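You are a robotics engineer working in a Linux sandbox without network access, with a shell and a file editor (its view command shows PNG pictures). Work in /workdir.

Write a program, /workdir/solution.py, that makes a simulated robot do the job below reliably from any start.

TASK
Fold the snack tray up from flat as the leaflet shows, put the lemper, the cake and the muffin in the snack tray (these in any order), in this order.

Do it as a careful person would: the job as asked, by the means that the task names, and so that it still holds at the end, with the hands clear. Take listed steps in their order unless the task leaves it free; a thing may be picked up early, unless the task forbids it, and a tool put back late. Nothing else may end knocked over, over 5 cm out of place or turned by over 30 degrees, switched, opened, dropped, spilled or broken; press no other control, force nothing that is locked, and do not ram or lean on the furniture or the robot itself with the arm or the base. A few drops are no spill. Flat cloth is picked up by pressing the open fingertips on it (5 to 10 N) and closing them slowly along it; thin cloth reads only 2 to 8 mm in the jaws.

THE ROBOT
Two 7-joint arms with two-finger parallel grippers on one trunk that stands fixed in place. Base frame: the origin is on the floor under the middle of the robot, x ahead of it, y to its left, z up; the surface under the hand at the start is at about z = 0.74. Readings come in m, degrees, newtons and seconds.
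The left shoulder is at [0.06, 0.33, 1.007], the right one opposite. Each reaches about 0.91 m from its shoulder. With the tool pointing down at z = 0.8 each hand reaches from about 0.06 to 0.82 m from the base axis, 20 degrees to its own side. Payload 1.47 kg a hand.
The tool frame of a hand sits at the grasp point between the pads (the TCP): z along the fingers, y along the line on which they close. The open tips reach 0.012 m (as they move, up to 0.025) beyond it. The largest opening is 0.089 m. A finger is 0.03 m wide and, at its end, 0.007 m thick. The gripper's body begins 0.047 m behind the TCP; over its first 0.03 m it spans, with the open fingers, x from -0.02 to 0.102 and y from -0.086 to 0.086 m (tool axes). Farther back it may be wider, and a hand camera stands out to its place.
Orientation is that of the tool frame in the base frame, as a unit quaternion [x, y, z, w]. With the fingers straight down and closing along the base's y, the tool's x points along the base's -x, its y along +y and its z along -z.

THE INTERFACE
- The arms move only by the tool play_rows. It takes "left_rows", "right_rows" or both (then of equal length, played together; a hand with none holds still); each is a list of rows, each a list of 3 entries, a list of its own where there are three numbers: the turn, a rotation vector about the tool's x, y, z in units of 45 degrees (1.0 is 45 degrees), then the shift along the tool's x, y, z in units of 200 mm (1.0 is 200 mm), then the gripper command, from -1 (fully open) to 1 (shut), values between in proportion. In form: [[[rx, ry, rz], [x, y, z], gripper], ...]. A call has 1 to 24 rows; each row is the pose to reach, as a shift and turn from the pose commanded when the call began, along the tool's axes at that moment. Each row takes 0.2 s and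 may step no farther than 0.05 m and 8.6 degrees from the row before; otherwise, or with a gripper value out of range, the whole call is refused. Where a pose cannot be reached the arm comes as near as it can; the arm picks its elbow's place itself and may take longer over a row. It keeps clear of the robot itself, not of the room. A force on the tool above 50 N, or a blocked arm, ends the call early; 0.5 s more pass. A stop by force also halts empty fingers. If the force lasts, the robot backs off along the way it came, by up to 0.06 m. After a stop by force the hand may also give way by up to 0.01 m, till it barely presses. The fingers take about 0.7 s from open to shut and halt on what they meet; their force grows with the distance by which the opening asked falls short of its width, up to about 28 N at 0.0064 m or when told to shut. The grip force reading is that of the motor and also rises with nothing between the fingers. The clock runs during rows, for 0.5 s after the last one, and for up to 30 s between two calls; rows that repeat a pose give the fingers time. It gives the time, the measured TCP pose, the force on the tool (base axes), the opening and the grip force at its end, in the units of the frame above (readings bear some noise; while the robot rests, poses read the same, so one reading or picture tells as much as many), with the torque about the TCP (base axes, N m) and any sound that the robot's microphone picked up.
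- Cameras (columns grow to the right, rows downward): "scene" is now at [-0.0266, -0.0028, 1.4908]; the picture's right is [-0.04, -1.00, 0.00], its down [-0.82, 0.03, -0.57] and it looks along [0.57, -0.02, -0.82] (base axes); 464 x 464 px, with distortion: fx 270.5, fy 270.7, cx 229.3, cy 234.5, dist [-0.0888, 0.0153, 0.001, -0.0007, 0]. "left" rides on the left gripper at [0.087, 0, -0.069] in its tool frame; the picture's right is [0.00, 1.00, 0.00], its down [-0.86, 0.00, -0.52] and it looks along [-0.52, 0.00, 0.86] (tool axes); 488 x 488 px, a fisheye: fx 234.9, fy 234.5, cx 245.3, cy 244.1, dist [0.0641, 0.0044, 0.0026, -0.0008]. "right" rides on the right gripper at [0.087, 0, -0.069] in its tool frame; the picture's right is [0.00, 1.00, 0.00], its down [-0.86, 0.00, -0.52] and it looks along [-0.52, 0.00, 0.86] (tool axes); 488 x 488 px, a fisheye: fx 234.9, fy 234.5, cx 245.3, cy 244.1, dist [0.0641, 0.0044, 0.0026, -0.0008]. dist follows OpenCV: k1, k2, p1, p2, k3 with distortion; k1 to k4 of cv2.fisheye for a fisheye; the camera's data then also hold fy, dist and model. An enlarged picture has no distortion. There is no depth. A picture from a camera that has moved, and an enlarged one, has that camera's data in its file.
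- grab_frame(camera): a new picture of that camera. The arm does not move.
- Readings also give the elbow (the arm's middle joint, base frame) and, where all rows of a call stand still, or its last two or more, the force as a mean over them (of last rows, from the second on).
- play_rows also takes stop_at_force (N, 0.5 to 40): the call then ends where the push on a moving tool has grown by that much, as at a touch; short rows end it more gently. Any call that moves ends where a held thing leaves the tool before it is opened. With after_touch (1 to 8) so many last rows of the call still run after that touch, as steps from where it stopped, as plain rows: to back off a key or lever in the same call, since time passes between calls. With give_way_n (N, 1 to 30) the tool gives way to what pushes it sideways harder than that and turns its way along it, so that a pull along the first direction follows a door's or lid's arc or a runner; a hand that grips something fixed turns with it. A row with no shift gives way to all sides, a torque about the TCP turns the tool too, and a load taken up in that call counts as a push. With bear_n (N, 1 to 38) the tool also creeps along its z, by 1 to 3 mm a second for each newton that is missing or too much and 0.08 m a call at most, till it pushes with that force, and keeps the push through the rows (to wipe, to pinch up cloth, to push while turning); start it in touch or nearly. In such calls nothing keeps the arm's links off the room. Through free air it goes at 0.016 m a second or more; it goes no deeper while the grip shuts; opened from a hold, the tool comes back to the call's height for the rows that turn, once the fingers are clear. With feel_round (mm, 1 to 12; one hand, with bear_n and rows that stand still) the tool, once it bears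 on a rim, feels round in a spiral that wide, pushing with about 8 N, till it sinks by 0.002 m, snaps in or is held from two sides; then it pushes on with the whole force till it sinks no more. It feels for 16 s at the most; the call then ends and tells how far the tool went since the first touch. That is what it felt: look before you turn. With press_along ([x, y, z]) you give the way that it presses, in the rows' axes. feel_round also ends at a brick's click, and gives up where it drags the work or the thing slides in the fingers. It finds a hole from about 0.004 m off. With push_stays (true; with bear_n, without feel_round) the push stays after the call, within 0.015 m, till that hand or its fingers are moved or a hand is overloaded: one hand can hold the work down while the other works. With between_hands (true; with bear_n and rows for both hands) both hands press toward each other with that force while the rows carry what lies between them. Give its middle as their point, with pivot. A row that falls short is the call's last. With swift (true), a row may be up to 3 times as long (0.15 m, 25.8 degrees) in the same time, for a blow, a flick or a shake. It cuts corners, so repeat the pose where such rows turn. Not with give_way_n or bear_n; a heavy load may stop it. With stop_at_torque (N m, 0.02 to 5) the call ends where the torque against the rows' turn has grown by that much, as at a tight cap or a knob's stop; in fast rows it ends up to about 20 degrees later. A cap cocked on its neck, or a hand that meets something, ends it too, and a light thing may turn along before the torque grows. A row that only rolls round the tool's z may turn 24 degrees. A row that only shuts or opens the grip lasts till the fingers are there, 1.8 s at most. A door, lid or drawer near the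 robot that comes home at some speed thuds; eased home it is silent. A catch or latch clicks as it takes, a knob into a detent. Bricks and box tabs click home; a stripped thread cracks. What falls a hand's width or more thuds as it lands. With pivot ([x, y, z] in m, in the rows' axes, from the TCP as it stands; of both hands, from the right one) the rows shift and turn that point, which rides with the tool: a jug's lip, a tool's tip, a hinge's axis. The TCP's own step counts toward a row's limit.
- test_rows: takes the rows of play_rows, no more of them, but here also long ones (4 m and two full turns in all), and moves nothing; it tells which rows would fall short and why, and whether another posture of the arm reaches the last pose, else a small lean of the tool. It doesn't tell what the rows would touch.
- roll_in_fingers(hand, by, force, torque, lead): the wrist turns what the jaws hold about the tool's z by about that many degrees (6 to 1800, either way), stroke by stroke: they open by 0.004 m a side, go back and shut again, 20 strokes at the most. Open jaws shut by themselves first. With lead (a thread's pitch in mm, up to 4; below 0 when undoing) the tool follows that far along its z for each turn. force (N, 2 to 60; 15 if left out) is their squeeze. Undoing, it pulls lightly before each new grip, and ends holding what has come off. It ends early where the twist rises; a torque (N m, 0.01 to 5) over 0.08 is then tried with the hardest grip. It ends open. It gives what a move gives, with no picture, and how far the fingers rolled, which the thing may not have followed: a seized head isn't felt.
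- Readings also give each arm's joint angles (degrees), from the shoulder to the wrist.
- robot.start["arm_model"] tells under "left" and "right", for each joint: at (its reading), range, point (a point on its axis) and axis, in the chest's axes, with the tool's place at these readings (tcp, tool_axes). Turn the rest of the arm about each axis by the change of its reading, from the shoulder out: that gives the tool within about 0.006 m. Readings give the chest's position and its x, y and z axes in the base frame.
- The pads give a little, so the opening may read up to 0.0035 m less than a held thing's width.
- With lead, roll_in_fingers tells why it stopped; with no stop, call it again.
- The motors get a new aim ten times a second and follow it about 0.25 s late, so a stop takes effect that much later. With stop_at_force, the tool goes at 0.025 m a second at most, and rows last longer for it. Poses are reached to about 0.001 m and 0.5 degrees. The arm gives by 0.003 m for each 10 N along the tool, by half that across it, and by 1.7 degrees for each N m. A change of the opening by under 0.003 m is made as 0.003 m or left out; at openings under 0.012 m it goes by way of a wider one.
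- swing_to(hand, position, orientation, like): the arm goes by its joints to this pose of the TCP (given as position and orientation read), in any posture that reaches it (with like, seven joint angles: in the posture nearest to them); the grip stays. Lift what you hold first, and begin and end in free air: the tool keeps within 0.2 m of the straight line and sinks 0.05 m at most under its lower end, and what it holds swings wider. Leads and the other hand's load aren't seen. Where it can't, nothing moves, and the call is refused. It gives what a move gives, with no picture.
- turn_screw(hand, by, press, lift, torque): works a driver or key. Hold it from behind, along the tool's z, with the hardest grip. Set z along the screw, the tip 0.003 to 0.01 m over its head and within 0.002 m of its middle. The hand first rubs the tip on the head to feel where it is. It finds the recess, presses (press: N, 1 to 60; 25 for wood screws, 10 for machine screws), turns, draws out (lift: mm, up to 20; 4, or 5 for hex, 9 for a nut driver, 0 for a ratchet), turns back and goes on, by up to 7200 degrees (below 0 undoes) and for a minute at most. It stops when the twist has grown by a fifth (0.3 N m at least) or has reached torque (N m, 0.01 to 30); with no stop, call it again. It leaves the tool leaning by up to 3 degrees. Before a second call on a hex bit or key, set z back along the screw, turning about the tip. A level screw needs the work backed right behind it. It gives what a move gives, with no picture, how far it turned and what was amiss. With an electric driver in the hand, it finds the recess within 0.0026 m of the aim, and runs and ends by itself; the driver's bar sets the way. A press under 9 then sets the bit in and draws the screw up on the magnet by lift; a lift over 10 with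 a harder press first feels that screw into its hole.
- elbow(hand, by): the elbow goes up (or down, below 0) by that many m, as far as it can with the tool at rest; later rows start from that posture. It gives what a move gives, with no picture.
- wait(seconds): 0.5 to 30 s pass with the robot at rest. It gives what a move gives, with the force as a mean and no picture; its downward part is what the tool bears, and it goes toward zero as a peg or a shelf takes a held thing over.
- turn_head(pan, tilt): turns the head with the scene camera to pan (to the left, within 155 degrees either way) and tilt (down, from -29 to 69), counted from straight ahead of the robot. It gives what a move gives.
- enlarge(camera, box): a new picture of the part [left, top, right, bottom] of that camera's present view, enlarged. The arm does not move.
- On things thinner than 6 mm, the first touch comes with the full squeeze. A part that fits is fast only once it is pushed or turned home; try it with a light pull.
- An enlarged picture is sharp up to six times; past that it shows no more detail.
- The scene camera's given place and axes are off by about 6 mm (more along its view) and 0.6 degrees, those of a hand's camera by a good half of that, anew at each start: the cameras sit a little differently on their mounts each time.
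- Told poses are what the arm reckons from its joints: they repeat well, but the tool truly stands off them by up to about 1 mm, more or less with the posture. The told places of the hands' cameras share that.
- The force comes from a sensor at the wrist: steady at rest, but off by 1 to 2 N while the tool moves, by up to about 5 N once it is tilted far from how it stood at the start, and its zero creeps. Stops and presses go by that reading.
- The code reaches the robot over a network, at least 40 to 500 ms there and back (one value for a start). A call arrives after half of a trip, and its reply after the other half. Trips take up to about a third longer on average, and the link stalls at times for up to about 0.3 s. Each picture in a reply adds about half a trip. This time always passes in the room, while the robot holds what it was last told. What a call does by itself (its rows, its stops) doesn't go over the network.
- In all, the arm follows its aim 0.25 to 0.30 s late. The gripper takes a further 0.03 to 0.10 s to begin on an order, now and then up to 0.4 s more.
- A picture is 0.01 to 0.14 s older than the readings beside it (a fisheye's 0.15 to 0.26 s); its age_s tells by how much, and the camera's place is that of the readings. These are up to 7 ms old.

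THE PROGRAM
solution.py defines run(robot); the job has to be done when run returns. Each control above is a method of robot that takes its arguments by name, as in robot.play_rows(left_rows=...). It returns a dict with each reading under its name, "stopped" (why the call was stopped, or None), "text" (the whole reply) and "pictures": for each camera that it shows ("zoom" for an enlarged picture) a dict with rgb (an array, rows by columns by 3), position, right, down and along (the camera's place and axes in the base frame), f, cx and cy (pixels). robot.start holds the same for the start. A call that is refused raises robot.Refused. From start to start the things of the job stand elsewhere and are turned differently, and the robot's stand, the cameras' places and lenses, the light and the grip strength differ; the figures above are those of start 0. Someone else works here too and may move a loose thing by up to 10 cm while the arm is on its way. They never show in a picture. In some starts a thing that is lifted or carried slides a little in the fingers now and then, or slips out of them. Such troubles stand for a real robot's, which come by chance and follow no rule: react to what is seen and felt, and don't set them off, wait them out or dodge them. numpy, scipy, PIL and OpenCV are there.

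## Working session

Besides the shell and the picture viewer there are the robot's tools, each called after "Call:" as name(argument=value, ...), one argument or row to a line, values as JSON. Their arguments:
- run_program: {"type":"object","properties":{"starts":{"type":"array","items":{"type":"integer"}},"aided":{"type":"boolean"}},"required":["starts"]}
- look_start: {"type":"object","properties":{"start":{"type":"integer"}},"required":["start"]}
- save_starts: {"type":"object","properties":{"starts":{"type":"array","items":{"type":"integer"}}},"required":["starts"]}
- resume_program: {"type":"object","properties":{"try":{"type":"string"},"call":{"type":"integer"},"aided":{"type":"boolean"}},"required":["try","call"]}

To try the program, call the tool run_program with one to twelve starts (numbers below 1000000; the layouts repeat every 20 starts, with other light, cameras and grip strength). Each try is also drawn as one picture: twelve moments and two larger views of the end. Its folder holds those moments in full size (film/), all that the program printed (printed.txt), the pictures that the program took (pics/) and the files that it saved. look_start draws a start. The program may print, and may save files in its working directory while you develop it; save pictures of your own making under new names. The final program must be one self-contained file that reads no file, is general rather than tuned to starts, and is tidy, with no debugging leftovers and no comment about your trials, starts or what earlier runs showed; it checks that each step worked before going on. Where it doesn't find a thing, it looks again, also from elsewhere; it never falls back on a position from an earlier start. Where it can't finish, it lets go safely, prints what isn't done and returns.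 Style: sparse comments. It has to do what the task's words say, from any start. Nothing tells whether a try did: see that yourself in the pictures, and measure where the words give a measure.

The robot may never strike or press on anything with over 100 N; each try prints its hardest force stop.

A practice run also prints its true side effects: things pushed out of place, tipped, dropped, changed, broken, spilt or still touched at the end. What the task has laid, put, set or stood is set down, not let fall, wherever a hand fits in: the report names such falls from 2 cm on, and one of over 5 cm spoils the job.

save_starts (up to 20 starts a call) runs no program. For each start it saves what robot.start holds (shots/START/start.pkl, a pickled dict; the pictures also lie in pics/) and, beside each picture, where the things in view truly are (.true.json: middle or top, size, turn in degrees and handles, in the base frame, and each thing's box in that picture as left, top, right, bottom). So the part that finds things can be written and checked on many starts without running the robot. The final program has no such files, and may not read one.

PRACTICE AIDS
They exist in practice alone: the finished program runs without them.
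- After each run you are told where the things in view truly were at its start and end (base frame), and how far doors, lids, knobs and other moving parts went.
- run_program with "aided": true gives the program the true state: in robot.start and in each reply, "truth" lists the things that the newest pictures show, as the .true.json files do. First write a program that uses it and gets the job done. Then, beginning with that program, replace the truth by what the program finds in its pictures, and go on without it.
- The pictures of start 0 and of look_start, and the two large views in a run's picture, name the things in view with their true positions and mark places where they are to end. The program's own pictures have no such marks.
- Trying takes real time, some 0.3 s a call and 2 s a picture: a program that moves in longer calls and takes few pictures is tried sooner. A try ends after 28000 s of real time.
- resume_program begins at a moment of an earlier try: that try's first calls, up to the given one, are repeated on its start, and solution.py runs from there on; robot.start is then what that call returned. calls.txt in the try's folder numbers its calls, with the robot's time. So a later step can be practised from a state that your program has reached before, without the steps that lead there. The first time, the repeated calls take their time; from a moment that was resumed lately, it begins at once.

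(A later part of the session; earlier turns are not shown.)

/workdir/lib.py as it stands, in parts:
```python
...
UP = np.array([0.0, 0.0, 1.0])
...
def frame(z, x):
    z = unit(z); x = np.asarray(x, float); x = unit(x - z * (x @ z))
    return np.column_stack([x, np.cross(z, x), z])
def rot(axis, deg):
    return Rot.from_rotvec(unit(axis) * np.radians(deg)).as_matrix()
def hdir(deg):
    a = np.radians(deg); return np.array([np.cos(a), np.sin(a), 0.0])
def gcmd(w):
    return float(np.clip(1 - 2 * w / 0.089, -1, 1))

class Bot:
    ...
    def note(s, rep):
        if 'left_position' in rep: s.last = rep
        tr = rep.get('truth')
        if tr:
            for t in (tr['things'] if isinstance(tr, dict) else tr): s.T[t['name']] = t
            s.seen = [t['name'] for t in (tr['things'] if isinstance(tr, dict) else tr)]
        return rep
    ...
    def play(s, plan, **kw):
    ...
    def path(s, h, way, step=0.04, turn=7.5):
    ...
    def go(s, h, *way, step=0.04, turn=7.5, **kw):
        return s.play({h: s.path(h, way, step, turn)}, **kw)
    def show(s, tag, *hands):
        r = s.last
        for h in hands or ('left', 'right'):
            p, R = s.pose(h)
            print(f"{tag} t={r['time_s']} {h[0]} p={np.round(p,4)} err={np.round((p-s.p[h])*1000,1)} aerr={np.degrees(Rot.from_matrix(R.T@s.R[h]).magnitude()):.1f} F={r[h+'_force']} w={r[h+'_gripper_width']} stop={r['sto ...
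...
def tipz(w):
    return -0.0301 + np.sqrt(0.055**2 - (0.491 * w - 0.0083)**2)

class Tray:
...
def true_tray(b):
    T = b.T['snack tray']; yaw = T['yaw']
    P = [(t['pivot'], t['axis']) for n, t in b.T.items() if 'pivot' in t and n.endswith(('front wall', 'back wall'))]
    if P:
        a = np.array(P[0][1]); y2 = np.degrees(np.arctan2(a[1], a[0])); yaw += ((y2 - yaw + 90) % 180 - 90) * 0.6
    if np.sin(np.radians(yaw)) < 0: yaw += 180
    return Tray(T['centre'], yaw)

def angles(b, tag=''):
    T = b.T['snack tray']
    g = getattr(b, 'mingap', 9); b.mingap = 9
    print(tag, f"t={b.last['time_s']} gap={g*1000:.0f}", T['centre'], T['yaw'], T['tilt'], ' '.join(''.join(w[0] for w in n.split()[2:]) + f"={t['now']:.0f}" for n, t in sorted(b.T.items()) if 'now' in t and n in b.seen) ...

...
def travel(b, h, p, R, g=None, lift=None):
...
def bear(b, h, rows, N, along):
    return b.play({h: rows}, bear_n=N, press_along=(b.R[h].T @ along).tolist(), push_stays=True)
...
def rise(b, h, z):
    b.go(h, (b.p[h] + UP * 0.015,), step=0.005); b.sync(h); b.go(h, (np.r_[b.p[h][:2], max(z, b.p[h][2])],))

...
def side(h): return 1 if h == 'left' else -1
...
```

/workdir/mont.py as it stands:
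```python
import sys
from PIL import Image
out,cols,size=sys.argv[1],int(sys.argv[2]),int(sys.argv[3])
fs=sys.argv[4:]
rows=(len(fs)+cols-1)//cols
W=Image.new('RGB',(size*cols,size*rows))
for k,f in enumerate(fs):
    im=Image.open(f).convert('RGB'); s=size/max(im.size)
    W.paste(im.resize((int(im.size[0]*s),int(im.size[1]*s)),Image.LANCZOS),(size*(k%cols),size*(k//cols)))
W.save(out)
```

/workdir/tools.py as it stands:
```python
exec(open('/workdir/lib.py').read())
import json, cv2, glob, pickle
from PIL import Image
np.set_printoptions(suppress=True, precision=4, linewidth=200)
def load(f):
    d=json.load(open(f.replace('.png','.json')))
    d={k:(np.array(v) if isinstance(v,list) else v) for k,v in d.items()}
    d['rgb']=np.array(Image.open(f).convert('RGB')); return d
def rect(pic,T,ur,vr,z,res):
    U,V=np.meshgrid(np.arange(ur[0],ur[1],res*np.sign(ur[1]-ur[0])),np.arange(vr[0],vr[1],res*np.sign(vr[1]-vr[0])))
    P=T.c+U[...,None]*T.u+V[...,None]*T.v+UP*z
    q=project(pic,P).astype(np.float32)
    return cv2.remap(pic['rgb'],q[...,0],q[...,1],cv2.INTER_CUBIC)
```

Call:
run_program(
  starts=[18],
  aided=true,
)

```text
start 18: the program ran to its end; ended at 67 s after 44 calls; force stops 0; side effects: st lapis broken; picture: runs/039_start18/film.png
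truly, at the start (base frame, m): snack tray middle [0.427, 0.116, 0.741], turned 94.0 degrees; lemper middle [0.517, -0.145, 0.766], turned -60.0 degrees; snack tray inside top [0.423, 0.115, 0.743], turned 94.0 degrees; cake middle [0.558, -0.211, 0.765], turned -145.0 degrees; muffin middle [0.599, -0.276, 0.767], turned -148.0 degrees; snack tray front wall middle [0.507, 0.121, 0.741], turned to -0.0 degrees (shut 90.0, open 0.0); snack tray back wall middle [0.347, 0.11, 0.741], turned to -0.0 degrees (shut 90.0, open 0.0); snack tray right outer wall middle [0.418, 0.238, 0.741], turned to 0.0 degrees (shut 90.0, open 0.0); snack tray right front ear middle [0.498, 0.24, 0.741], turned to 0.0 degrees (shut 90.0, open 0.0); snack tray right wall top middle [0.416, 0.265, 0.741], turned to -0.0 degrees (shut 90.0, open 0.0); snack tray right back ear middle [0.339, 0.229, 0.741], turned to -0.0 degrees (shut 90.0, open 0.0); snack tray left outer wall middle [0.436, -0.007, 0.741], turned to 0.0 degrees (shut 90.0, open 0.0); snack tray left front ear middle [0.514, 0.002, 0.741], turned to -0.0 degrees (shut 90.0, open 0.0); snack tray right inner wall middle [0.414, 0.292, 0.741], turned to -0.0 degrees (shut 90.0, open 0.0); snack tray left back ear middle [0.356, -0.009, 0.741], turned to 0.0 degrees (shut 90.0, open 0.0); snack tray left wall top middle [0.438, -0.034, 0.741], turned to -0.0 degrees (shut 90.0, open 0.0)
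truly, at the end (base frame, m): snack tray middle [0.427, 0.116, 0.741], turned 94.0 degrees; lemper middle [0.517, -0.145, 0.766], turned -60.0 degrees; snack tray inside top [0.423, 0.115, 0.743], turned 94.0 degrees; cake middle [0.592, -0.247, 0.763], turned -145.0 degrees; muffin middle [0.605, -0.283, 0.767], turned -145.0 degrees; cake board middle [0.559, -0.211, 0.744], turned -148.0 degrees; sieve disc middle [0.595, -0.435, 0.75], turned -90.0 degrees; pulp bag middle [0.735, -0.435, 0.772], turned -90.0 degrees; snack tray front wall middle [0.507, 0.121, 0.741], turned to -0.0 degrees (shut 90.0, open 0.0); snack tray back wall middle [0.347, 0.11, 0.741], turned to -0.0 degrees (shut 90.0, open 0.0); snack tray right outer wall middle [0.418, 0.238, 0.741], turned to 0.0 degrees (shut 90.0, open 0.0); snack tray right front ear middle [0.498, 0.24, 0.741], turned to 0.0 degrees (shut 90.0, open 0.0); snack tray right wall top middle [0.416, 0.265, 0.741], turned to -0.0 degrees (shut 90.0, open 0.0); snack tray left inner wall middle [0.439, -0.061, 0.741], turned to -0.0 degrees (shut 90.0, open 0.0); snack tray right back ear middle [0.339, 0.229, 0.741], turned to -0.0 degrees (shut 90.0, open 0.0); snack tray left outer wall middle [0.436, -0.007, 0.741], turned to 0.0 degrees (shut 90.0, open 0.0)
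truly, parts that move: snack tray front wall turns from 90 (shut) to 0 (open) degrees: -0 at the start, -0 to -0 on the way, -0 at the end; snack tray back wall turns from 90 (shut) to 0 (open) degrees: -0 at the start, -0 to -0 on the way, -0 at the end; snack tray right outer wall turns from 90 (shut) to 0 (open) degrees: 0 at the start, 0 to 0 on the way, 0 at the end; snack tray right front ear turns from 90 (shut) to 0 (open) degrees: 0 at the start, 0 to 0 on the way, 0 at the end; snack tray right wall top turns from 90 (shut) to 0 (open) degrees: -0 at the start, -0 to -0 on the way, -0 at the end; snack tray right back ear turns from 90 (shut) to 0 (open) degrees: -0 at the start, -0 to -0 on the way, -0 at the end; snack tray left outer wall turns from 90 (shut) to 0 (open) degrees: 0 at the start, 0 to 0 on the way, 0 at the end; snack tray left front ear turns from 90 (shut) to 0 (open) degrees: -0 at the start, -0 to -0 on the way, -0 at the end
posture right [40.6, 27.1, -28.3, 118.2, 19.7, 39.0, 144.6] [ 13.  24.  -0. 119.   0.  37. 158.]
cake 6 0.0385 0.0 [-0.1, 0.9, 4.0] [0.574, -0.224, 0.767] [0.06, 0.03, 0.032] None
cake 3 0.0364 0.1 [-0.6, 1.0, 3.8] [0.574, -0.223, 0.767] [0.06, 0.03, 0.032] None
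cake 0 0.0333 0.1 [-1.3, 0.4, 4.1] [0.574, -0.223, 0.767] [0.06, 0.03, 0.032] None
cake -3 0.0297 0.1 [-0.7, 1.1, 3.9] [0.573, -0.222, 0.768] [0.06, 0.03, 0.032] None
 lifted 0.0269 0.0 [-0.1, 0.7, 0.8] {'name': 'cake', 'centre': [0.584, -0.235, 0.763], 'size': [0.06, 0.03, 0.032], 'yaw': -143.0, 'tilt': 0, 'foot_top_z': [0.747, 0.779]}
posture right [48.2, 24.2, -26.4, 122.5, 17.4, 36.9, 159.8] [ 22.  22.  -0. 123.   0.  35. 172.]
lemper 6 0.0441 0.0 [0.0, 0.1, -0.2] [0.517, -0.145, 0.766] [0.038, 0.06, 0.034] None
lemper 3 0.0409 0.0 [-0.1, 0.0, -0.2] [0.517, -0.145, 0.766] [0.038, 0.06, 0.034] None
lemper 0 0.0381 0.5 [0.0, 0.1, -0.1] [0.517, -0.145, 0.766] [0.038, 0.06, 0.034] None
lemper -3 0.0367 5.5 [-0.1, 0.1, 0.3] [0.517, -0.145, 0.766] [0.038, 0.06, 0.034] None
 lifted 0.0367 5.9 [0.1, -0.2, -0.7] {'name': 'lemper', 'centre': [0.517, -0.145, 0.786], 'size': [0.038, 0.06, 0.034], 'yaw': -60.0, 'tilt': 0, 'foot_top_z': [0.768, 0.803]}
muffin 6 0.0504 0.3 [0.1, -0.1, -0.3] [0.605, -0.283, 0.767] [0.044, 0.043, 0.036] None
muffin 3 0.0473 0.0 [0.1, -0.1, -0.4] [0.605, -0.283, 0.767] [0.044, 0.043, 0.036] None
muffin 0 0.0441 0.1 [0.2, 0.0, -0.3] [0.605, -0.283, 0.767] [0.044, 0.043, 0.036] None
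   STOPPED stopped in row 3 (right hand): the held thing left the tool; the commanded pose is now the measured one
muffin -3 0.042 1.6 [0.0, -0.1, -0.7] [0.605, -0.283, 0.767] [0.044, 0.043, 0.036] stopped in row 3 (right hand): the held thing left the tool; the commanded pose is now the measured one
 lifted 0.0416 1.3 [0.1, 0.0, -0.7] {'name': 'muffin', 'centre': [0.605, -0.283, 0.787], 'size': [0.044, 0.043, 0.036], 'yaw': -144.0, 'tilt': 0, 'foot_top_z': [0.769, 0.805]}
```

```bash
cd /workdir; ls runs/039_start18/film runs/039_start18/pics; head -12 runs/039_start18/calls.txt; python3 - <<'EOF'
from PIL import Image
import glob
fs=sorted(glob.glob('runs/039_start18/film/*'))[:4]
W=Image.new('RGB',(1600,800))
for i,f in enumerate(fs):
    im=Image.open(f); w,h=im.size; print(im.size)
    W.paste(im.crop((int(w*.48),int(h*.36),int(w*.68),int(h*.56))).resize((400,400),Image.LANCZOS),(400*i,0))
for i,f in enumerate(sorted(glob.glob('runs/039_start18/pics/*right.png'))[1:8:2]):
    W.paste(Image.open(f).resize((400,400)),(400*i,400))
W.save('v/a.png')
EOF
```

```text
runs/039_start18/film:
00_0s.png
01_8s.png
02_13s.png
03_19s.png
04_25s.png
05_30s.png
06_41s.png
07_46s.png
08_53s.png
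09_59s.png
10_65s.png
11_67s.png

runs/039_start18/pics:
000_left.json
000_left.png
000_right.json
000_right.png
000_scene.json
000_scene.png
013_right.json
013_right.png
017_right.json
017_right.png
029_right.json
029_right.png
033_right.json
033_right.png
047_right.json
047_right.png
050_right.json
050_right.png
1 1.2 s play_rows
2 2.0 s play_rows
3 7.5 s play_rows
4 12.9 s play_rows
5 15.8 s play_rows
6 17.4 s play_rows
7 18.8 s play_rows
8 20.2 s play_rows
9 21.6 s play_rows
10 21.7 s grab_frame
11 23.1 s play_rows
12 24.6 s wait
(640, 400)
(640, 400)
(640, 400)
(640, 400)
```

View /workdir/v/a.png

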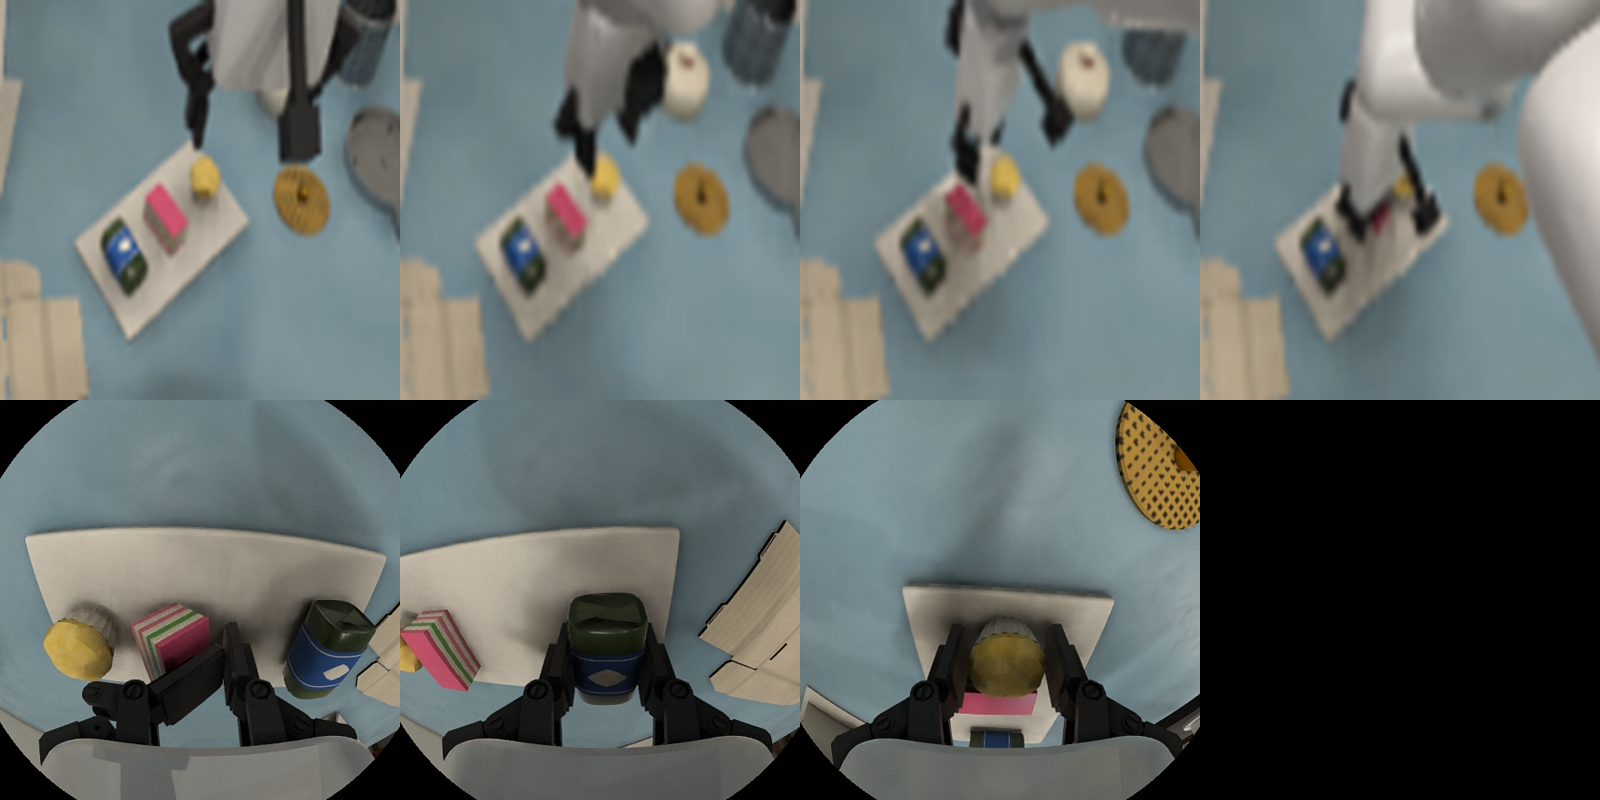

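```bash
cd /workdir; cat > e.py <<'EOF'
def run(robot):
    b = Bot(robot); h='right'; b.g[h]=gcmd(0.05)
    b.show('s',h)
    def tr():
        b.note(robot.grab_frame(camera=h)); t=b.T['cake']; print(b.last['time_s'], b.last[h+'_position'], b.last[h+'_gripper_width'], b.last[h+'_force'], t['centre'], t['yaw'], t['tilt'])
    tr(); tr()
    c=np.array([0.558,-0.211]); y=hdir(-145+90); x=np.cross(y,-UP); x=x if x[1]<0 else -x; R=frame(-UP,x)
    for z in (0.85,0.835,0.82,0.81,0.80,0.79,0.778):
        b.go(h,(np.r_[c,z],R)); tr()
        if abs(b.last[h+'_force'][2])>2: break
EOF
cat lib.py e.py > solution.py
```

```text
(no output)
```

Call:
resume_program(
  try="039_start18",
  call=4,
  aided=true,
)

```text
start 18: the program ran to its end; ended at 18 s after 12 calls; force stops 0; side effects: st lapis is still touched; picture: runs/040_start18/film.png
truly, at the start (base frame, m): snack tray middle [0.427, 0.116, 0.741], turned 94.0 degrees; lemper middle [0.517, -0.145, 0.766], turned -60.0 degrees; snack tray inside top [0.423, 0.115, 0.743], turned 94.0 degrees; cake middle [0.558, -0.211, 0.765], turned -145.0 degrees; muffin middle [0.599, -0.276, 0.767], turned -148.0 degrees; snack tray front wall middle [0.507, 0.121, 0.741], turned to -0.0 degrees (shut 90.0, open 0.0); snack tray back wall middle [0.347, 0.11, 0.741], turned to -0.0 degrees (shut 90.0, open 0.0); snack tray right outer wall middle [0.418, 0.238, 0.741], turned to 0.0 degrees (shut 90.0, open 0.0); snack tray right front ear middle [0.498, 0.24, 0.741], turned to 0.0 degrees (shut 90.0, open 0.0); snack tray right wall top middle [0.416, 0.265, 0.741], turned to -0.0 degrees (shut 90.0, open 0.0); snack tray right back ear middle [0.339, 0.229, 0.741], turned to -0.0 degrees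 (shut 90.0, open 0.0); snack tray left outer wall middle [0.436, -0.007, 0.741], turned to 0.0 degrees (shut 90.0, open 0.0); snack tray left front ear middle [0.514, 0.002, 0.741], turned to -0.0 degrees (shut 90.0, open 0.0); snack tray right inner wall middle [0.414, 0.292, 0.741], turned to -0.0 degrees (shut 90.0, open 0.0); snack tray left back ear middle [0.356, -0.009, 0.741], turned to 0.0 degrees (shut 90.0, open 0.0); snack tray left wall top middle [0.438, -0.034, 0.741], turned to -0.0 degrees (shut 90.0, open 0.0)
truly, at the end (base frame, m): snack tray middle [0.427, 0.116, 0.741], turned 94.0 degrees; lemper middle [0.517, -0.145, 0.766], turned -60.0 degrees; snack tray inside top [0.423, 0.115, 0.743], turned 94.0 degrees; cake middle [0.581, -0.232, 0.763], turned -142.0 degrees; muffin middle [0.599, -0.276, 0.767], turned -148.0 degrees; cake board middle [0.558, -0.211, 0.744], turned -148.0 degrees; snack tray left inner wall middle [0.439, -0.061, 0.741], turned to -0.0 degrees (shut 90.0, open 0.0); snack tray left wall top middle [0.438, -0.034, 0.741], turned to -0.0 degrees (shut 90.0, open 0.0); snack tray left front ear middle [0.514, 0.002, 0.741], turned to -0.0 degrees (shut 90.0, open 0.0); sieve disc middle [0.595, -0.435, 0.75], turned -90.0 degrees; snack tray left outer wall middle [0.436, -0.007, 0.741], turned to 0.0 degrees (shut 90.0, open 0.0); snack tray front wall middle [0.507, 0.121, 0.741], turned to -0.0 degrees (shut 90.0, open 0.0); pulp bag middle [0.735, -0.435, 0.772], turned -90.0 degrees; snack tray left back ear middle [0.356, -0.009, 0.741], turned to 0.0 degrees (shut 90.0, open 0.0); snack tray back wall middle [0.347, 0.11, 0.741], turned to -0.0 degrees (shut 90.0, open 0.0); snack tray right outer wall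 middle [0.418, 0.238, 0.741], turned to 0.0 degrees (shut 90.0, open 0.0)
truly, parts that move: snack tray front wall turns from 90 (shut) to 0 (open) degrees: -0 at the start, -0 to -0 on the way, -0 at the end; snack tray back wall turns from 90 (shut) to 0 (open) degrees: -0 at the start, -0 to -0 on the way, -0 at the end; snack tray right outer wall turns from 90 (shut) to 0 (open) degrees: 0 at the start, 0 to 0 on the way, 0 at the end; snack tray right front ear turns from 90 (shut) to 0 (open) degrees: 0 at the start, 0 to 0 on the way, 0 at the end; snack tray right wall top turns from 90 (shut) to 0 (open) degrees: -0 at the start, -0 to -0 on the way, -0 at the end; snack tray right back ear turns from 90 (shut) to 0 (open) degrees: -0 at the start, -0 to -0 on the way, -0 at the end; snack tray left outer wall turns from 90 (shut) to 0 (open) degrees: 0 at the start, 0 to 0 on the way, 0 at the end; snack tray left front ear turns from 90 (shut) to 0 (open) degrees: -0 at the start, -0 to -0 on the way, -0 at the end
s t=12.9 r p=[ 0.5521 -0.2121  0.8775] err=[0. 0. 0.] aerr=0.0 F=[0.0, -0.1, -0.2] w=0.05 stop=None
12.9 [0.5521, -0.2121, 0.8775] 0.05 [0.0, -0.1, -0.2] [0.558, -0.211, 0.765] -145.0 0
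12.9 [0.5521, -0.2121, 0.8775] 0.05 [0.0, -0.1, -0.2] [0.558, -0.211, 0.765] -145.0 0
14.1 [0.5581, -0.211, 0.8497] 0.05 [0.3, 0.2, -0.2] [0.558, -0.211, 0.765] -145.0 0
14.9 [0.5577, -0.2109, 0.8353] 0.05 [-0.1, -0.1, -0.3] [0.581, -0.232, 0.765] -142.0 0
15.8 [0.5573, -0.2108, 0.819] 0.05 [-0.1, 0.0, -0.2] [0.581, -0.232, 0.765] -142.0 0
16.6 [0.558, -0.2112, 0.8095] 0.05 [0.3, -0.1, 0.0] [0.581, -0.232, 0.765] -142.0 0
17.5 [0.5586, -0.211, 0.8007] 0.05 [-1.5, -0.7, 4.3] [0.581, -0.232, 0.763] -142.0 0
```

```bash
cd /workdir; cat > e.py <<'EOF'
def run(robot):
    b = Bot(robot); h='left'
    b.play({k: b.path(k, [(np.array([0.36, side(k)*0.52, 1.0]), None)]) for k in ('left','right')})
    b.note(robot.grab_frame(camera='scene')); T = true_tray(b); angles(b)
    R = frame(-UP, -T.u); w=0.085
    travel(b, h, T(0,0,0.003+tipz(w)+0.012), R, gcmd(w), lift=0.9)
    b.go(h, (T(0,0,0.003+tipz(w)-0.006),), step=0.003, stop_at_force=2)
    bear(b, h, [(b.p[h], b.R[h], b.g[h])]*3, 6, -UP); b.show('press', h)
    yaw = np.degrees(np.arctan2(T.u[1], T.u[0]))
    bear(b, h, b.path(h, [(b.p[h]+[-0.03,0,0],)], step=0.01), 6, -UP); b.show('x', h); angles(b)
    for i in range(3):
        bear(b, h, b.path(h, [(b.p[h], rot(UP,(90-yaw)/3)@b.R[h])], turn=3), 6, -UP); b.show('turn', h); angles(b); print(b.last[h+'_moment'])
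    bear(b, h, b.path(h, [(np.r_[0.44,0.19,b.p[h][2]],)], step=0.01), 6, -UP); b.show('y', h); angles(b)
    rise(b,h,0.9); T=true_tray(b)
    for k,cams in (('left',(-T.u,-T.v,T.u)),('right',(-T.u,-T.v,T.u))):
        for c,z in zip(cams,(0.15,0.19,0.13)):
            travel(b,k,T(0,0,z)-c*0.02+T.u*side(k)*0.03,frame(-UP,c),-1.0,lift=0.9); b.note(robot.wait(seconds=0.5)); b.note(robot.grab_frame(camera=k))
        travel(b,k,np.array([0.36, side(k)*0.45, 1.0]),b.R[k])
    b.note(robot.grab_frame(camera='scene')); angles(b)
EOF
cat lib.py e.py > solution.py
```

```text
(no output)
```

Call:
run_program(
  starts=[6,9],
  aided=true,
)

```text
start 6: the program ran to its end; ended at 74 s after 34 calls; force stops 0; side effects: none; picture: runs/041_start6/film.png
truly, at the start (base frame, m): snack tray middle [0.473, 0.249, 0.741], turned 29.0 degrees; lemper middle [0.651, -0.121, 0.766], turned 158.0 degrees; snack tray inside top [0.471, 0.252, 0.743], turned 29.0 degrees; cake middle [0.578, -0.094, 0.765], turned 73.0 degrees; muffin middle [0.505, -0.068, 0.767], turned 70.0 degrees; cake board middle [0.578, -0.094, 0.744], turned 70.0 degrees; snack tray left outer wall middle [0.365, 0.19, 0.741], turned to 0.0 degrees (shut 90.0, open 0.0); snack tray left wall top middle [0.341, 0.176, 0.741], turned to -0.0 degrees (shut 90.0, open 0.0); snack tray left back ear middle [0.33, 0.26, 0.741], turned to 0.0 degrees (shut 90.0, open 0.0); snack tray back wall middle [0.433, 0.319, 0.741], turned to -0.0 degrees (shut 90.0, open 0.0); snack tray left front ear middle [0.406, 0.122, 0.741], turned to -0.0 degrees (shut 90.0, open 0.0); snack tray left inner wall middle [0.318, 0.163, 0.741], turned to -0.0 degrees (shut 90.0, open 0.0); snack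 tray front wall middle [0.512, 0.178, 0.741], turned to -0.0 degrees (shut 90.0, open 0.0); snack tray right outer wall middle [0.58, 0.308, 0.741], turned to 0.0 degrees (shut 90.0, open 0.0); snack tray right back ear middle [0.539, 0.376, 0.741], turned to -0.0 degrees (shut 90.0, open 0.0); sieve disc middle [0.595, -0.285, 0.75], turned -90.0 degrees
truly, at the end (base frame, m): snack tray middle [0.447, 0.2, 0.741], turned 30.0 degrees; lemper middle [0.651, -0.121, 0.766], turned 158.0 degrees; snack tray inside top [0.445, 0.203, 0.743], turned 30.0 degrees; cake middle [0.578, -0.094, 0.765], turned 73.0 degrees; muffin middle [0.505, -0.068, 0.767], turned 70.0 degrees; snack tray back wall middle [0.406, 0.27, 0.742], turned to 0.0 degrees (shut 90.0, open 0.0); snack tray right back ear middle [0.51, 0.328, 0.742], turned to 0.0 degrees (shut 90.0, open 0.0); snack tray left back ear middle [0.303, 0.209, 0.742], turned to 0.0 degrees (shut 90.0, open 0.0); drip pan middle [0.619, -0.435, 0.75], turned -90.0 degrees; snack tray right outer wall middle [0.553, 0.261, 0.742], turned to 0.0 degrees (shut 90.0, open 0.0); snack tray right wall top middle [0.576, 0.274, 0.742], turned to -0.0 degrees (shut 90.0, open 0.0); sieve disc middle [0.595, -0.285, 0.75], turned -90.0 degrees; snack tray right inner wall middle [0.6, 0.288, 0.742], turned to -0.0 degrees (shut 90.0, open 0.0); snack tray left outer wall middle [0.34, 0.138, 0.742], turned to 0.0 degrees (shut 90.0, open 0.0); snack tray left wall top middle [0.317, 0.125, 0.742], turned to 0.0 degrees (shut 90.0, open 0.0); snack tray front wall middle [0.487, 0.13, 0.742], turned to 0.0 degrees (shut 90.0, open 0.0)
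truly, parts that move: snack tray left outer wall turns from 90 (shut) to 0 (open) degrees: 0 at the start, 0 to 0 on the way, 0 at the end; snack tray left wall top turns from 90 (shut) to 0 (open) degrees: -0 at the start, -0 to -0 on the way, 0 at the end; snack tray left back ear turns from 90 (shut) to 0 (open) degrees: 0 at the start, 0 to 0 on the way, 0 at the end; snack tray back wall turns from 90 (shut) to 0 (open) degrees: -0 at the start, -0 to -0 on the way, 0 at the end; snack tray left front ear turns from 90 (shut) to 0 (open) degrees: -0 at the start, -0 to -0 on the way, 0 at the end; snack tray left inner wall turns from 90 (shut) to 0 (open) degrees: -0 at the start, -0 to -0 on the way, -0 at the end; snack tray front wall turns from 90 (shut) to 0 (open) degrees: -0 at the start, -0 to -0 on the way, 0 at the end; snack tray right outer wall turns from 90 (shut) to 0 (open) degrees: 0 at the start, 0 to 0 on the way, 0 at the end
 t=3.9 gap=200 [0.473, 0.249, 0.741] 29.0 0 bw=-0 lbe=0 liw=-0 low=0 lwt=-0 rbe=-0 riw=-0 row=0 rwt=-0
posture left [122.1, -34.4, -112.9, 135.4, -50.7, 42.4, -103.9] [  11.   13.    0.  139.   -0.   28. -140.]
press t=12.1 l p=[0.4734 0.2483 0.7559] err=[0. 0. 0.] aerr=0.0 F=[-2.1, -0.9, 7.0] w=0.0865 stop=None
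x t=13.4 l p=[0.4451 0.2492 0.7561] err=[0. 0. 0.] aerr=0.0 F=[2.3, 0.4, 5.8] w=0.0859 stop=None
 t=13.4 gap=614 [0.452, 0.247, 0.741] 29.0 0 bw=0 fw=0 lbe=0 lfe=0 liw=-0 low=0 lwt=-0 rbe=0 rfe=0 row=0 rwt=-0
turn t=15.5 l p=[0.444  0.2485 0.7561] err=[0. 0. 0.] aerr=0.0 F=[0.4, 0.9, 5.9] w=0.0859 stop=None
 t=15.5 gap=621 [0.451, 0.246, 0.741] 29.0 0 bw=0 fw=0 lbe=0 lfe=0 liw=-0 low=0 lwt=-0 rbe=0 rfe=0 row=0 rwt=-0
[0.02, 0.06, -0.17]
   STOPPED stopped in row 5 (left hand): the held thing left the tool; the commanded pose is now the measured one
turn t=17.1 l p=[0.4436 0.249  0.7565] err=[0. 0. 0.] aerr=0.0 F=[0.1, 0.8, 2.0] w=0.0853 stop=stopped in row 5 (left hand): the held thing left the tool; the commanded pose is now the measured one
 t=17.1 gap=612 [0.451, 0.245, 0.741] 29.0 0 bw=0 fw=0 lbe=0 lfe=0 liw=-0 low=0 lwt=-0 rbe=0 rfe=0 row=0 rwt=-0
[-0.03, 0.01, 0.01]
turn t=19.2 l p=[0.4442 0.248  0.7565] err=[0. 0. 0.] aerr=0.0 F=[-0.3, 0.6, 5.9] w=0.0859 stop=None
 t=19.2 gap=612 [0.45, 0.244, 0.741] 29.0 0 bw=0 fw=0 lbe=0 lfe=0 liw=-0 low=0 lwt=-0 rbe=0 rfe=0 row=0 rwt=-0
[0.04, 0.03, -0.14]
y t=21.1 l p=[0.4391 0.1907 0.7562] err=[0. 0. 0.] aerr=0.0 F=[0.1, 2.2, 4.8] w=0.0856 stop=None
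 t=21.1 gap=558 [0.447, 0.2, 0.741] 30.0 0 bw=0 fw=0 lbe=0 lfe=0 liw=-0 low=0 lwt=0 rbe=0 rfe=0 row=0 rwt=-0
posture left [108.9, -35.8, -87.3, 127.1, -41.5, 62.1, -105.3] [  14.    1.    0.  130.    0.   50. -136.]
posture left [82.5, -20.1, -64.7, 131.4, -21.2, 59.1, -29.6] [ 14.  -8.   0. 132.   0.  56. -46.]
posture left [67.1, -3.6, -49.5, 136.8, -3.7, 45.6, 50.3] [ 18.  -2.  -0. 137.   0.  45.  47.]
posture left [37.1, -46.7, -44.7, 137.5, -31.1, 80.8, 38.4] [-22. -30.   0. 139.   0.  71.   8.]
posture right [91.6, 50.5, -60.0, 70.8, 42.4, 81.3, 96.0] [ 57.  35.  -0.  74.   0.  71. 117.]
posture right [89.6, 41.8, -46.0, 86.9, 31.8, 65.2, 7.5] [56. 32.  0. 89.  0. 59. 26.]
posture right [48.8, -55.4, -50.0, 135.9, -39.0, 87.9, -13.3] [-22. -30.  -0. 139.  -0.  71. -52.]
 t=74.0 gap=77 [0.447, 0.2, 0.741] 30.0 0 bw=0 fw=0 lbe=0 low=0 lwt=0 rbe=0 riw=-0 row=0 rwt=-0

start 9: the program ran to its end; ended at 78 s after 35 calls; force stops 0; side effects: none; picture: runs/041_start9/film.png
truly, at the start (base frame, m): snack tray middle [0.575, 0.287, 0.741], turned 132.0 degrees; lemper middle [0.534, -0.196, 0.766], turned 146.0 degrees; snack tray inside top [0.572, 0.285, 0.743], turned 132.0 degrees; cake middle [0.468, -0.154, 0.765], turned 61.0 degrees; muffin middle [0.402, -0.113, 0.767], turned 58.0 degrees; snack tray right back ear middle [0.436, 0.323, 0.741], turned to -0.0 degrees (shut 90.0, open 0.0); snack tray back wall middle [0.515, 0.233, 0.741], turned to -0.0 degrees (shut 90.0, open 0.0); cake board middle [0.468, -0.154, 0.744], turned 58.0 degrees; snack tray right outer wall middle [0.493, 0.378, 0.741], turned to 0.0 degrees (shut 90.0, open 0.0); snack tray right wall top middle [0.475, 0.399, 0.741], turned to -0.0 degrees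 (shut 90.0, open 0.0); snack tray right inner wall middle [0.457, 0.419, 0.741], turned to -0.0 degrees (shut 90.0, open 0.0); snack tray left back ear middle [0.597, 0.146, 0.741], turned to 0.0 degrees (shut 90.0, open 0.0); snack tray right front ear middle [0.554, 0.429, 0.741], turned to 0.0 degrees (shut 90.0, open 0.0); snack tray front wall middle [0.635, 0.342, 0.741], turned to -0.0 degrees (shut 90.0, open 0.0); snack tray left outer wall middle [0.657, 0.197, 0.741], turned to 0.0 degrees (shut 90.0, open 0.0); snack tray left wall top middle [0.676, 0.176, 0.741], turned to -0.0 degrees (shut 90.0, open 0.0)
truly, at the end (base frame, m): snack tray middle [0.492, 0.218, 0.742], turned 132.0 degrees; lemper middle [0.534, -0.196, 0.766], turned 146.0 degrees; snack tray inside top [0.489, 0.216, 0.743], turned 132.0 degrees; cake middle [0.468, -0.154, 0.765], turned 61.0 degrees; muffin middle [0.402, -0.113, 0.767], turned 58.0 degrees; snack tray right inner wall middle [0.375, 0.351, 0.742], turned to -0.0 degrees (shut 90.0, open 0.0); snack tray right wall top middle [0.393, 0.331, 0.742], turned to -0.0 degrees (shut 90.0, open 0.0); snack tray right front ear middle [0.472, 0.36, 0.742], turned to 0.0 degrees (shut 90.0, open 0.0); snack tray right outer wall middle [0.411, 0.31, 0.742], turned to 0.0 degrees (shut 90.0, open 0.0); snack tray right back ear middle [0.354, 0.255, 0.742], turned to 0.0 degrees (shut 90.0, open 0.0); snack tray front wall middle [0.553, 0.272, 0.742], turned to 0.0 degrees (shut 90.0, open 0.0); snack tray back wall middle [0.432, 0.165, 0.741], turned to -0.0 degrees (shut 90.0, open 0.0); sieve disc middle [0.645, -0.335, 0.75], turned -90.0 degrees; cake board middle [0.468, -0.154, 0.744], turned 58.0 degrees;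 drip pan middle [0.669, -0.485, 0.75], turned -90.0 degrees
truly, parts that move: snack tray right back ear turns from 90 (shut) to 0 (open) degrees: -0 at the start, -0 to -0 on the way, 0 at the end; snack tray back wall turns from 90 (shut) to 0 (open) degrees: -0 at the start, -0 to -0 on the way, -0 at the end; snack tray right outer wall turns from 90 (shut) to 0 (open) degrees: 0 at the start, 0 to 0 on the way, 0 at the end; snack tray right wall top turns from 90 (shut) to 0 (open) degrees: -0 at the start, -0 to -0 on the way, -0 at the end; snack tray right inner wall turns from 90 (shut) to 0 (open) degrees: -0 at the start, -0 to -0 on the way, -0 at the end; snack tray left back ear turns from 90 (shut) to 0 (open) degrees: 0 at the start, 0 to 0 on the way, 0 at the end; snack tray right front ear turns from 90 (shut) to 0 (open) degrees: 0 at the start, 0 to 0 on the way, 0 at the end; snack tray front wall turns from 90 (shut) to 0 (open) degrees: -0 at the start, -0 to -0 on the way, 0 at the end
 t=2.9 gap=246 [0.575, 0.287, 0.741] 132.0 0 bw=-0 fw=-0 rbe=-0 rfe=0 riw=-0 row=0 rwt=-0
posture left [45.1, 34.8, -42.4, 116.0, 34.8, 42.4, -66.8] [  5.  26.   0. 118.  -0.  36. -43.]
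press t=14.3 l p=[0.5751 0.2873 0.7562] err=[0. 0. 0.] aerr=0.0 F=[-1.7, 0.2, 5.8] w=0.086 stop=None
x t=15.7 l p=[0.5467 0.2863 0.7564] err=[0. 0. 0.] aerr=0.0 F=[1.8, -0.8, 4.3] w=0.0856 stop=None
 t=15.7 gap=665 [0.558, 0.289, 0.741] 132.0 0 bw=0 fw=0 lbe=0 lfe=0 low=0 lwt=0 rbe=0 rfe=0 riw=-0 row=0 rwt=-0
turn t=17.5 l p=[0.5456 0.2861 0.7562] err=[0. 0. 0.] aerr=0.0 F=[-0.6, -0.8, 6.2] w=0.086 stop=None
 t=17.5 gap=676 [0.557, 0.289, 0.741] 132.0 0 bw=0 fw=0 lbe=0 lfe=0 low=0 lwt=0 rbe=0 rfe=0 riw=-0 row=0 rwt=-0
[0.02, 0.06, 0.18]
   STOPPED stopped in row 5 (left hand): the held thing left the tool; the commanded pose is now the measured one
turn t=19.3 l p=[0.5456 0.2859 0.7567] err=[0. 0. 0.] aerr=0.0 F=[0.5, -0.5, 0.6] w=0.0851 stop=stopped in row 5 (left hand): the held thing left the tool; the commanded pose is now the measured one
 t=19.3 gap=667 [0.557, 0.29, 0.741] 132.0 0 bw=-0 fw=0 lbe=0 lfe=0 low=0 lwt=0 rbe=0 rfe=0 riw=-0 row=0 rwt=-0
[0.0, 0.07, 0.01]
turn t=21.1 l p=[0.5468 0.2864 0.7564] err=[0. 0. 0.] aerr=0.0 F=[-0.1, -0.6, 5.9] w=0.0856 stop=None
 t=21.1 gap=663 [0.557, 0.292, 0.741] 132.0 0 bw=0 fw=0 lbe=0 lfe=0 low=0 lwt=0 rbe=0 rfe=0 riw=-0 row=0 rwt=-0
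[0.02, 0.03, 0.16]
y t=24.9 l p=[0.441  0.191  0.7559] err=[0. 0. 0.] aerr=0.0 F=[0.9, 2.8, 7.1] w=0.086 stop=None
 t=24.9 gap=557 [0.493, 0.219, 0.741] 132.0 0 bw=-0 fw=0 lbe=0 lfe=0 low=0 lwt=0 rbe=0 rfe=0 riw=-0 row=0 rwt=-0
   STOPPED stopped in row 3 (left hand): the held thing left the tool; the commanded pose is now the measured one
posture left [50.6, -8.2, -39.4, 137.4, -7.1, 48.9, -32.4] [ 11.  -6.   0. 137.  -0.  49. -38.]
posture left [44.0, -10.3, -28.4, 133.1, -5.9, 55.8, 60.7] [ 15.  -9.  -0. 133.  -0.  56.  56.]
posture left [19.8, -37.4, -33.6, 138.8, -20.3, 74.6, 129.3] [-22. -30.   0. 139.   0.  71. 110.]
 t=77.4 gap=156 [0.492, 0.218, 0.742] 132.0 0 bw=-0 fw=0 rbe=0 rfe=0 riw=-0 row=0 rwt=-0
```

```bash
cd /workdir; ls runs/041_start6/pics/*.png | xargs -n1 basename | tr '\n' ' '; python3 mont.py v/a.png 4 400 $(ls runs/041_start6/pics/*.png | tail -8); cat $(ls runs/041_start6/pics/*left.json | tail -1)
```

```text
000_left.png 000_right.png 000_scene.png 002_scene.png 019_left.png 023_left.png 027_left.png 033_right.png 039_right.png 043_right.png 046_scene.png {"position": [0.5306, 0.2481, 0.9396], "right": [0.4995, -0.8664, 0.0012], "down": [-0.7412, -0.4266, 0.5183], "along": [-0.4485, -0.2598, -0.8552], "f": 234.9, "cx": 245.3, "cy": 244.1, "fy": 234.5, "dist": [0.0641, 0.0044, 0.0026, -0.0008], "model": "fisheye", "age_s": 0.169}
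```

View /workdir/v/a.png

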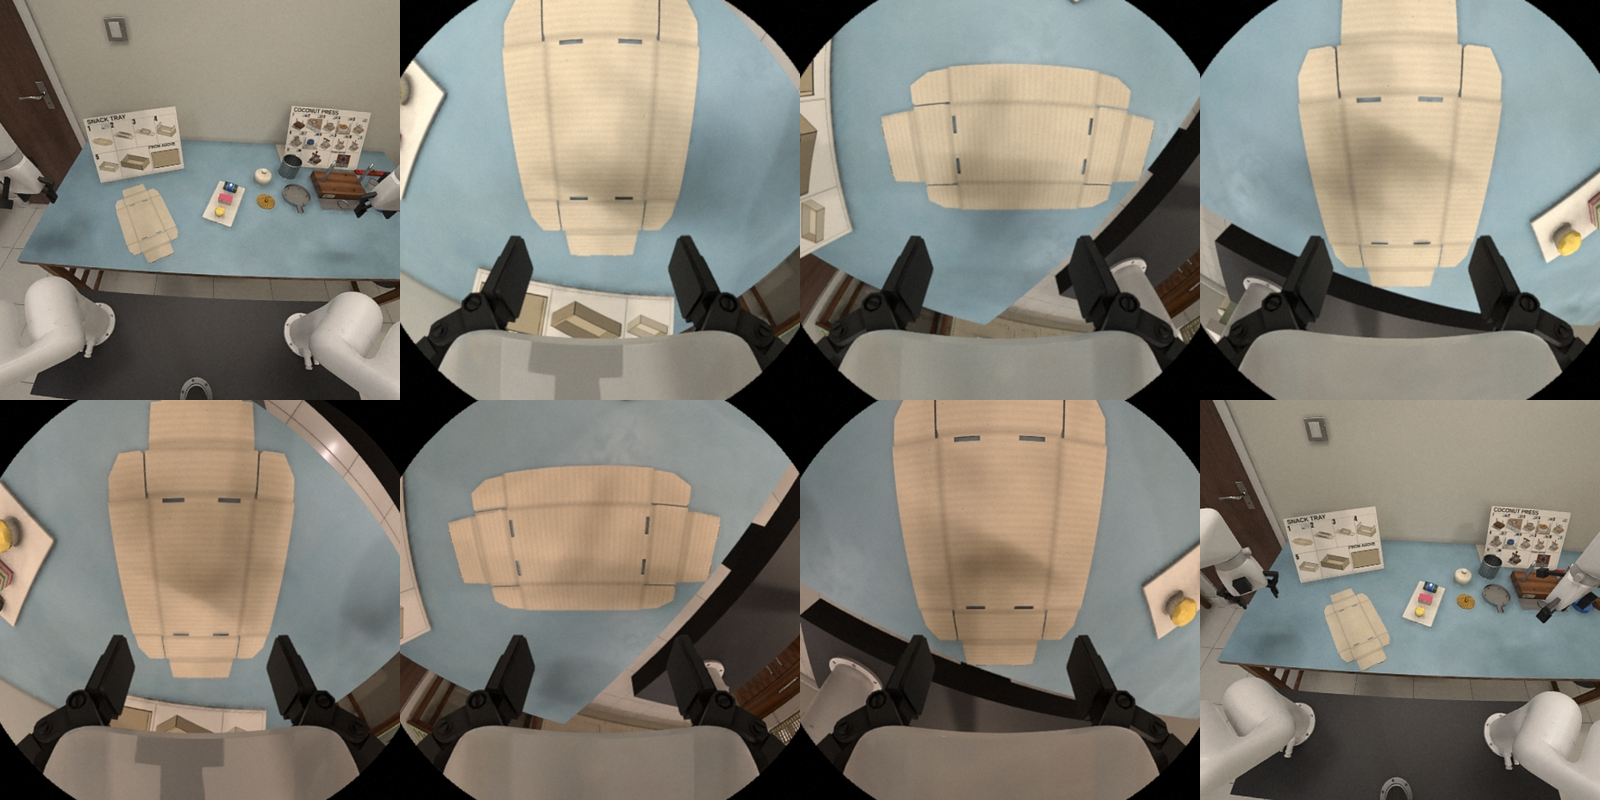

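```bash
cd /workdir; cat > t.py <<'EOF'
exec(open('tools.py').read())
T=Tray([0.447,0.2],30)
pic=load('runs/041_start6/pics/023_left.png')
im=rect(pic,T,(-0.22,0.22),(0.12,-0.12),0.003,0.0003)
for u in range(-200,201,20):
    x=int((u/1000+0.22)/0.0003); cv2.line(im,(x,0),(x,12),(255,0,0),1); cv2.putText(im,str(u),(x-12,26),0,0.4,(255,0,0))
for v in range(-100,101,20):
    y=int((0.12-v/1000)/0.0003); cv2.line(im,(0,y),(12,y),(255,0,0),1); cv2.putText(im,str(v),(14,y+4),0,0.4,(255,0,0))
Image.fromarray(im).save('v/a.png')
# leaflet lean
pic=load(glob.glob('shots/17/pics/*scene.png')[0])
EOF
python3 t.py
```

```text
(no output)
```

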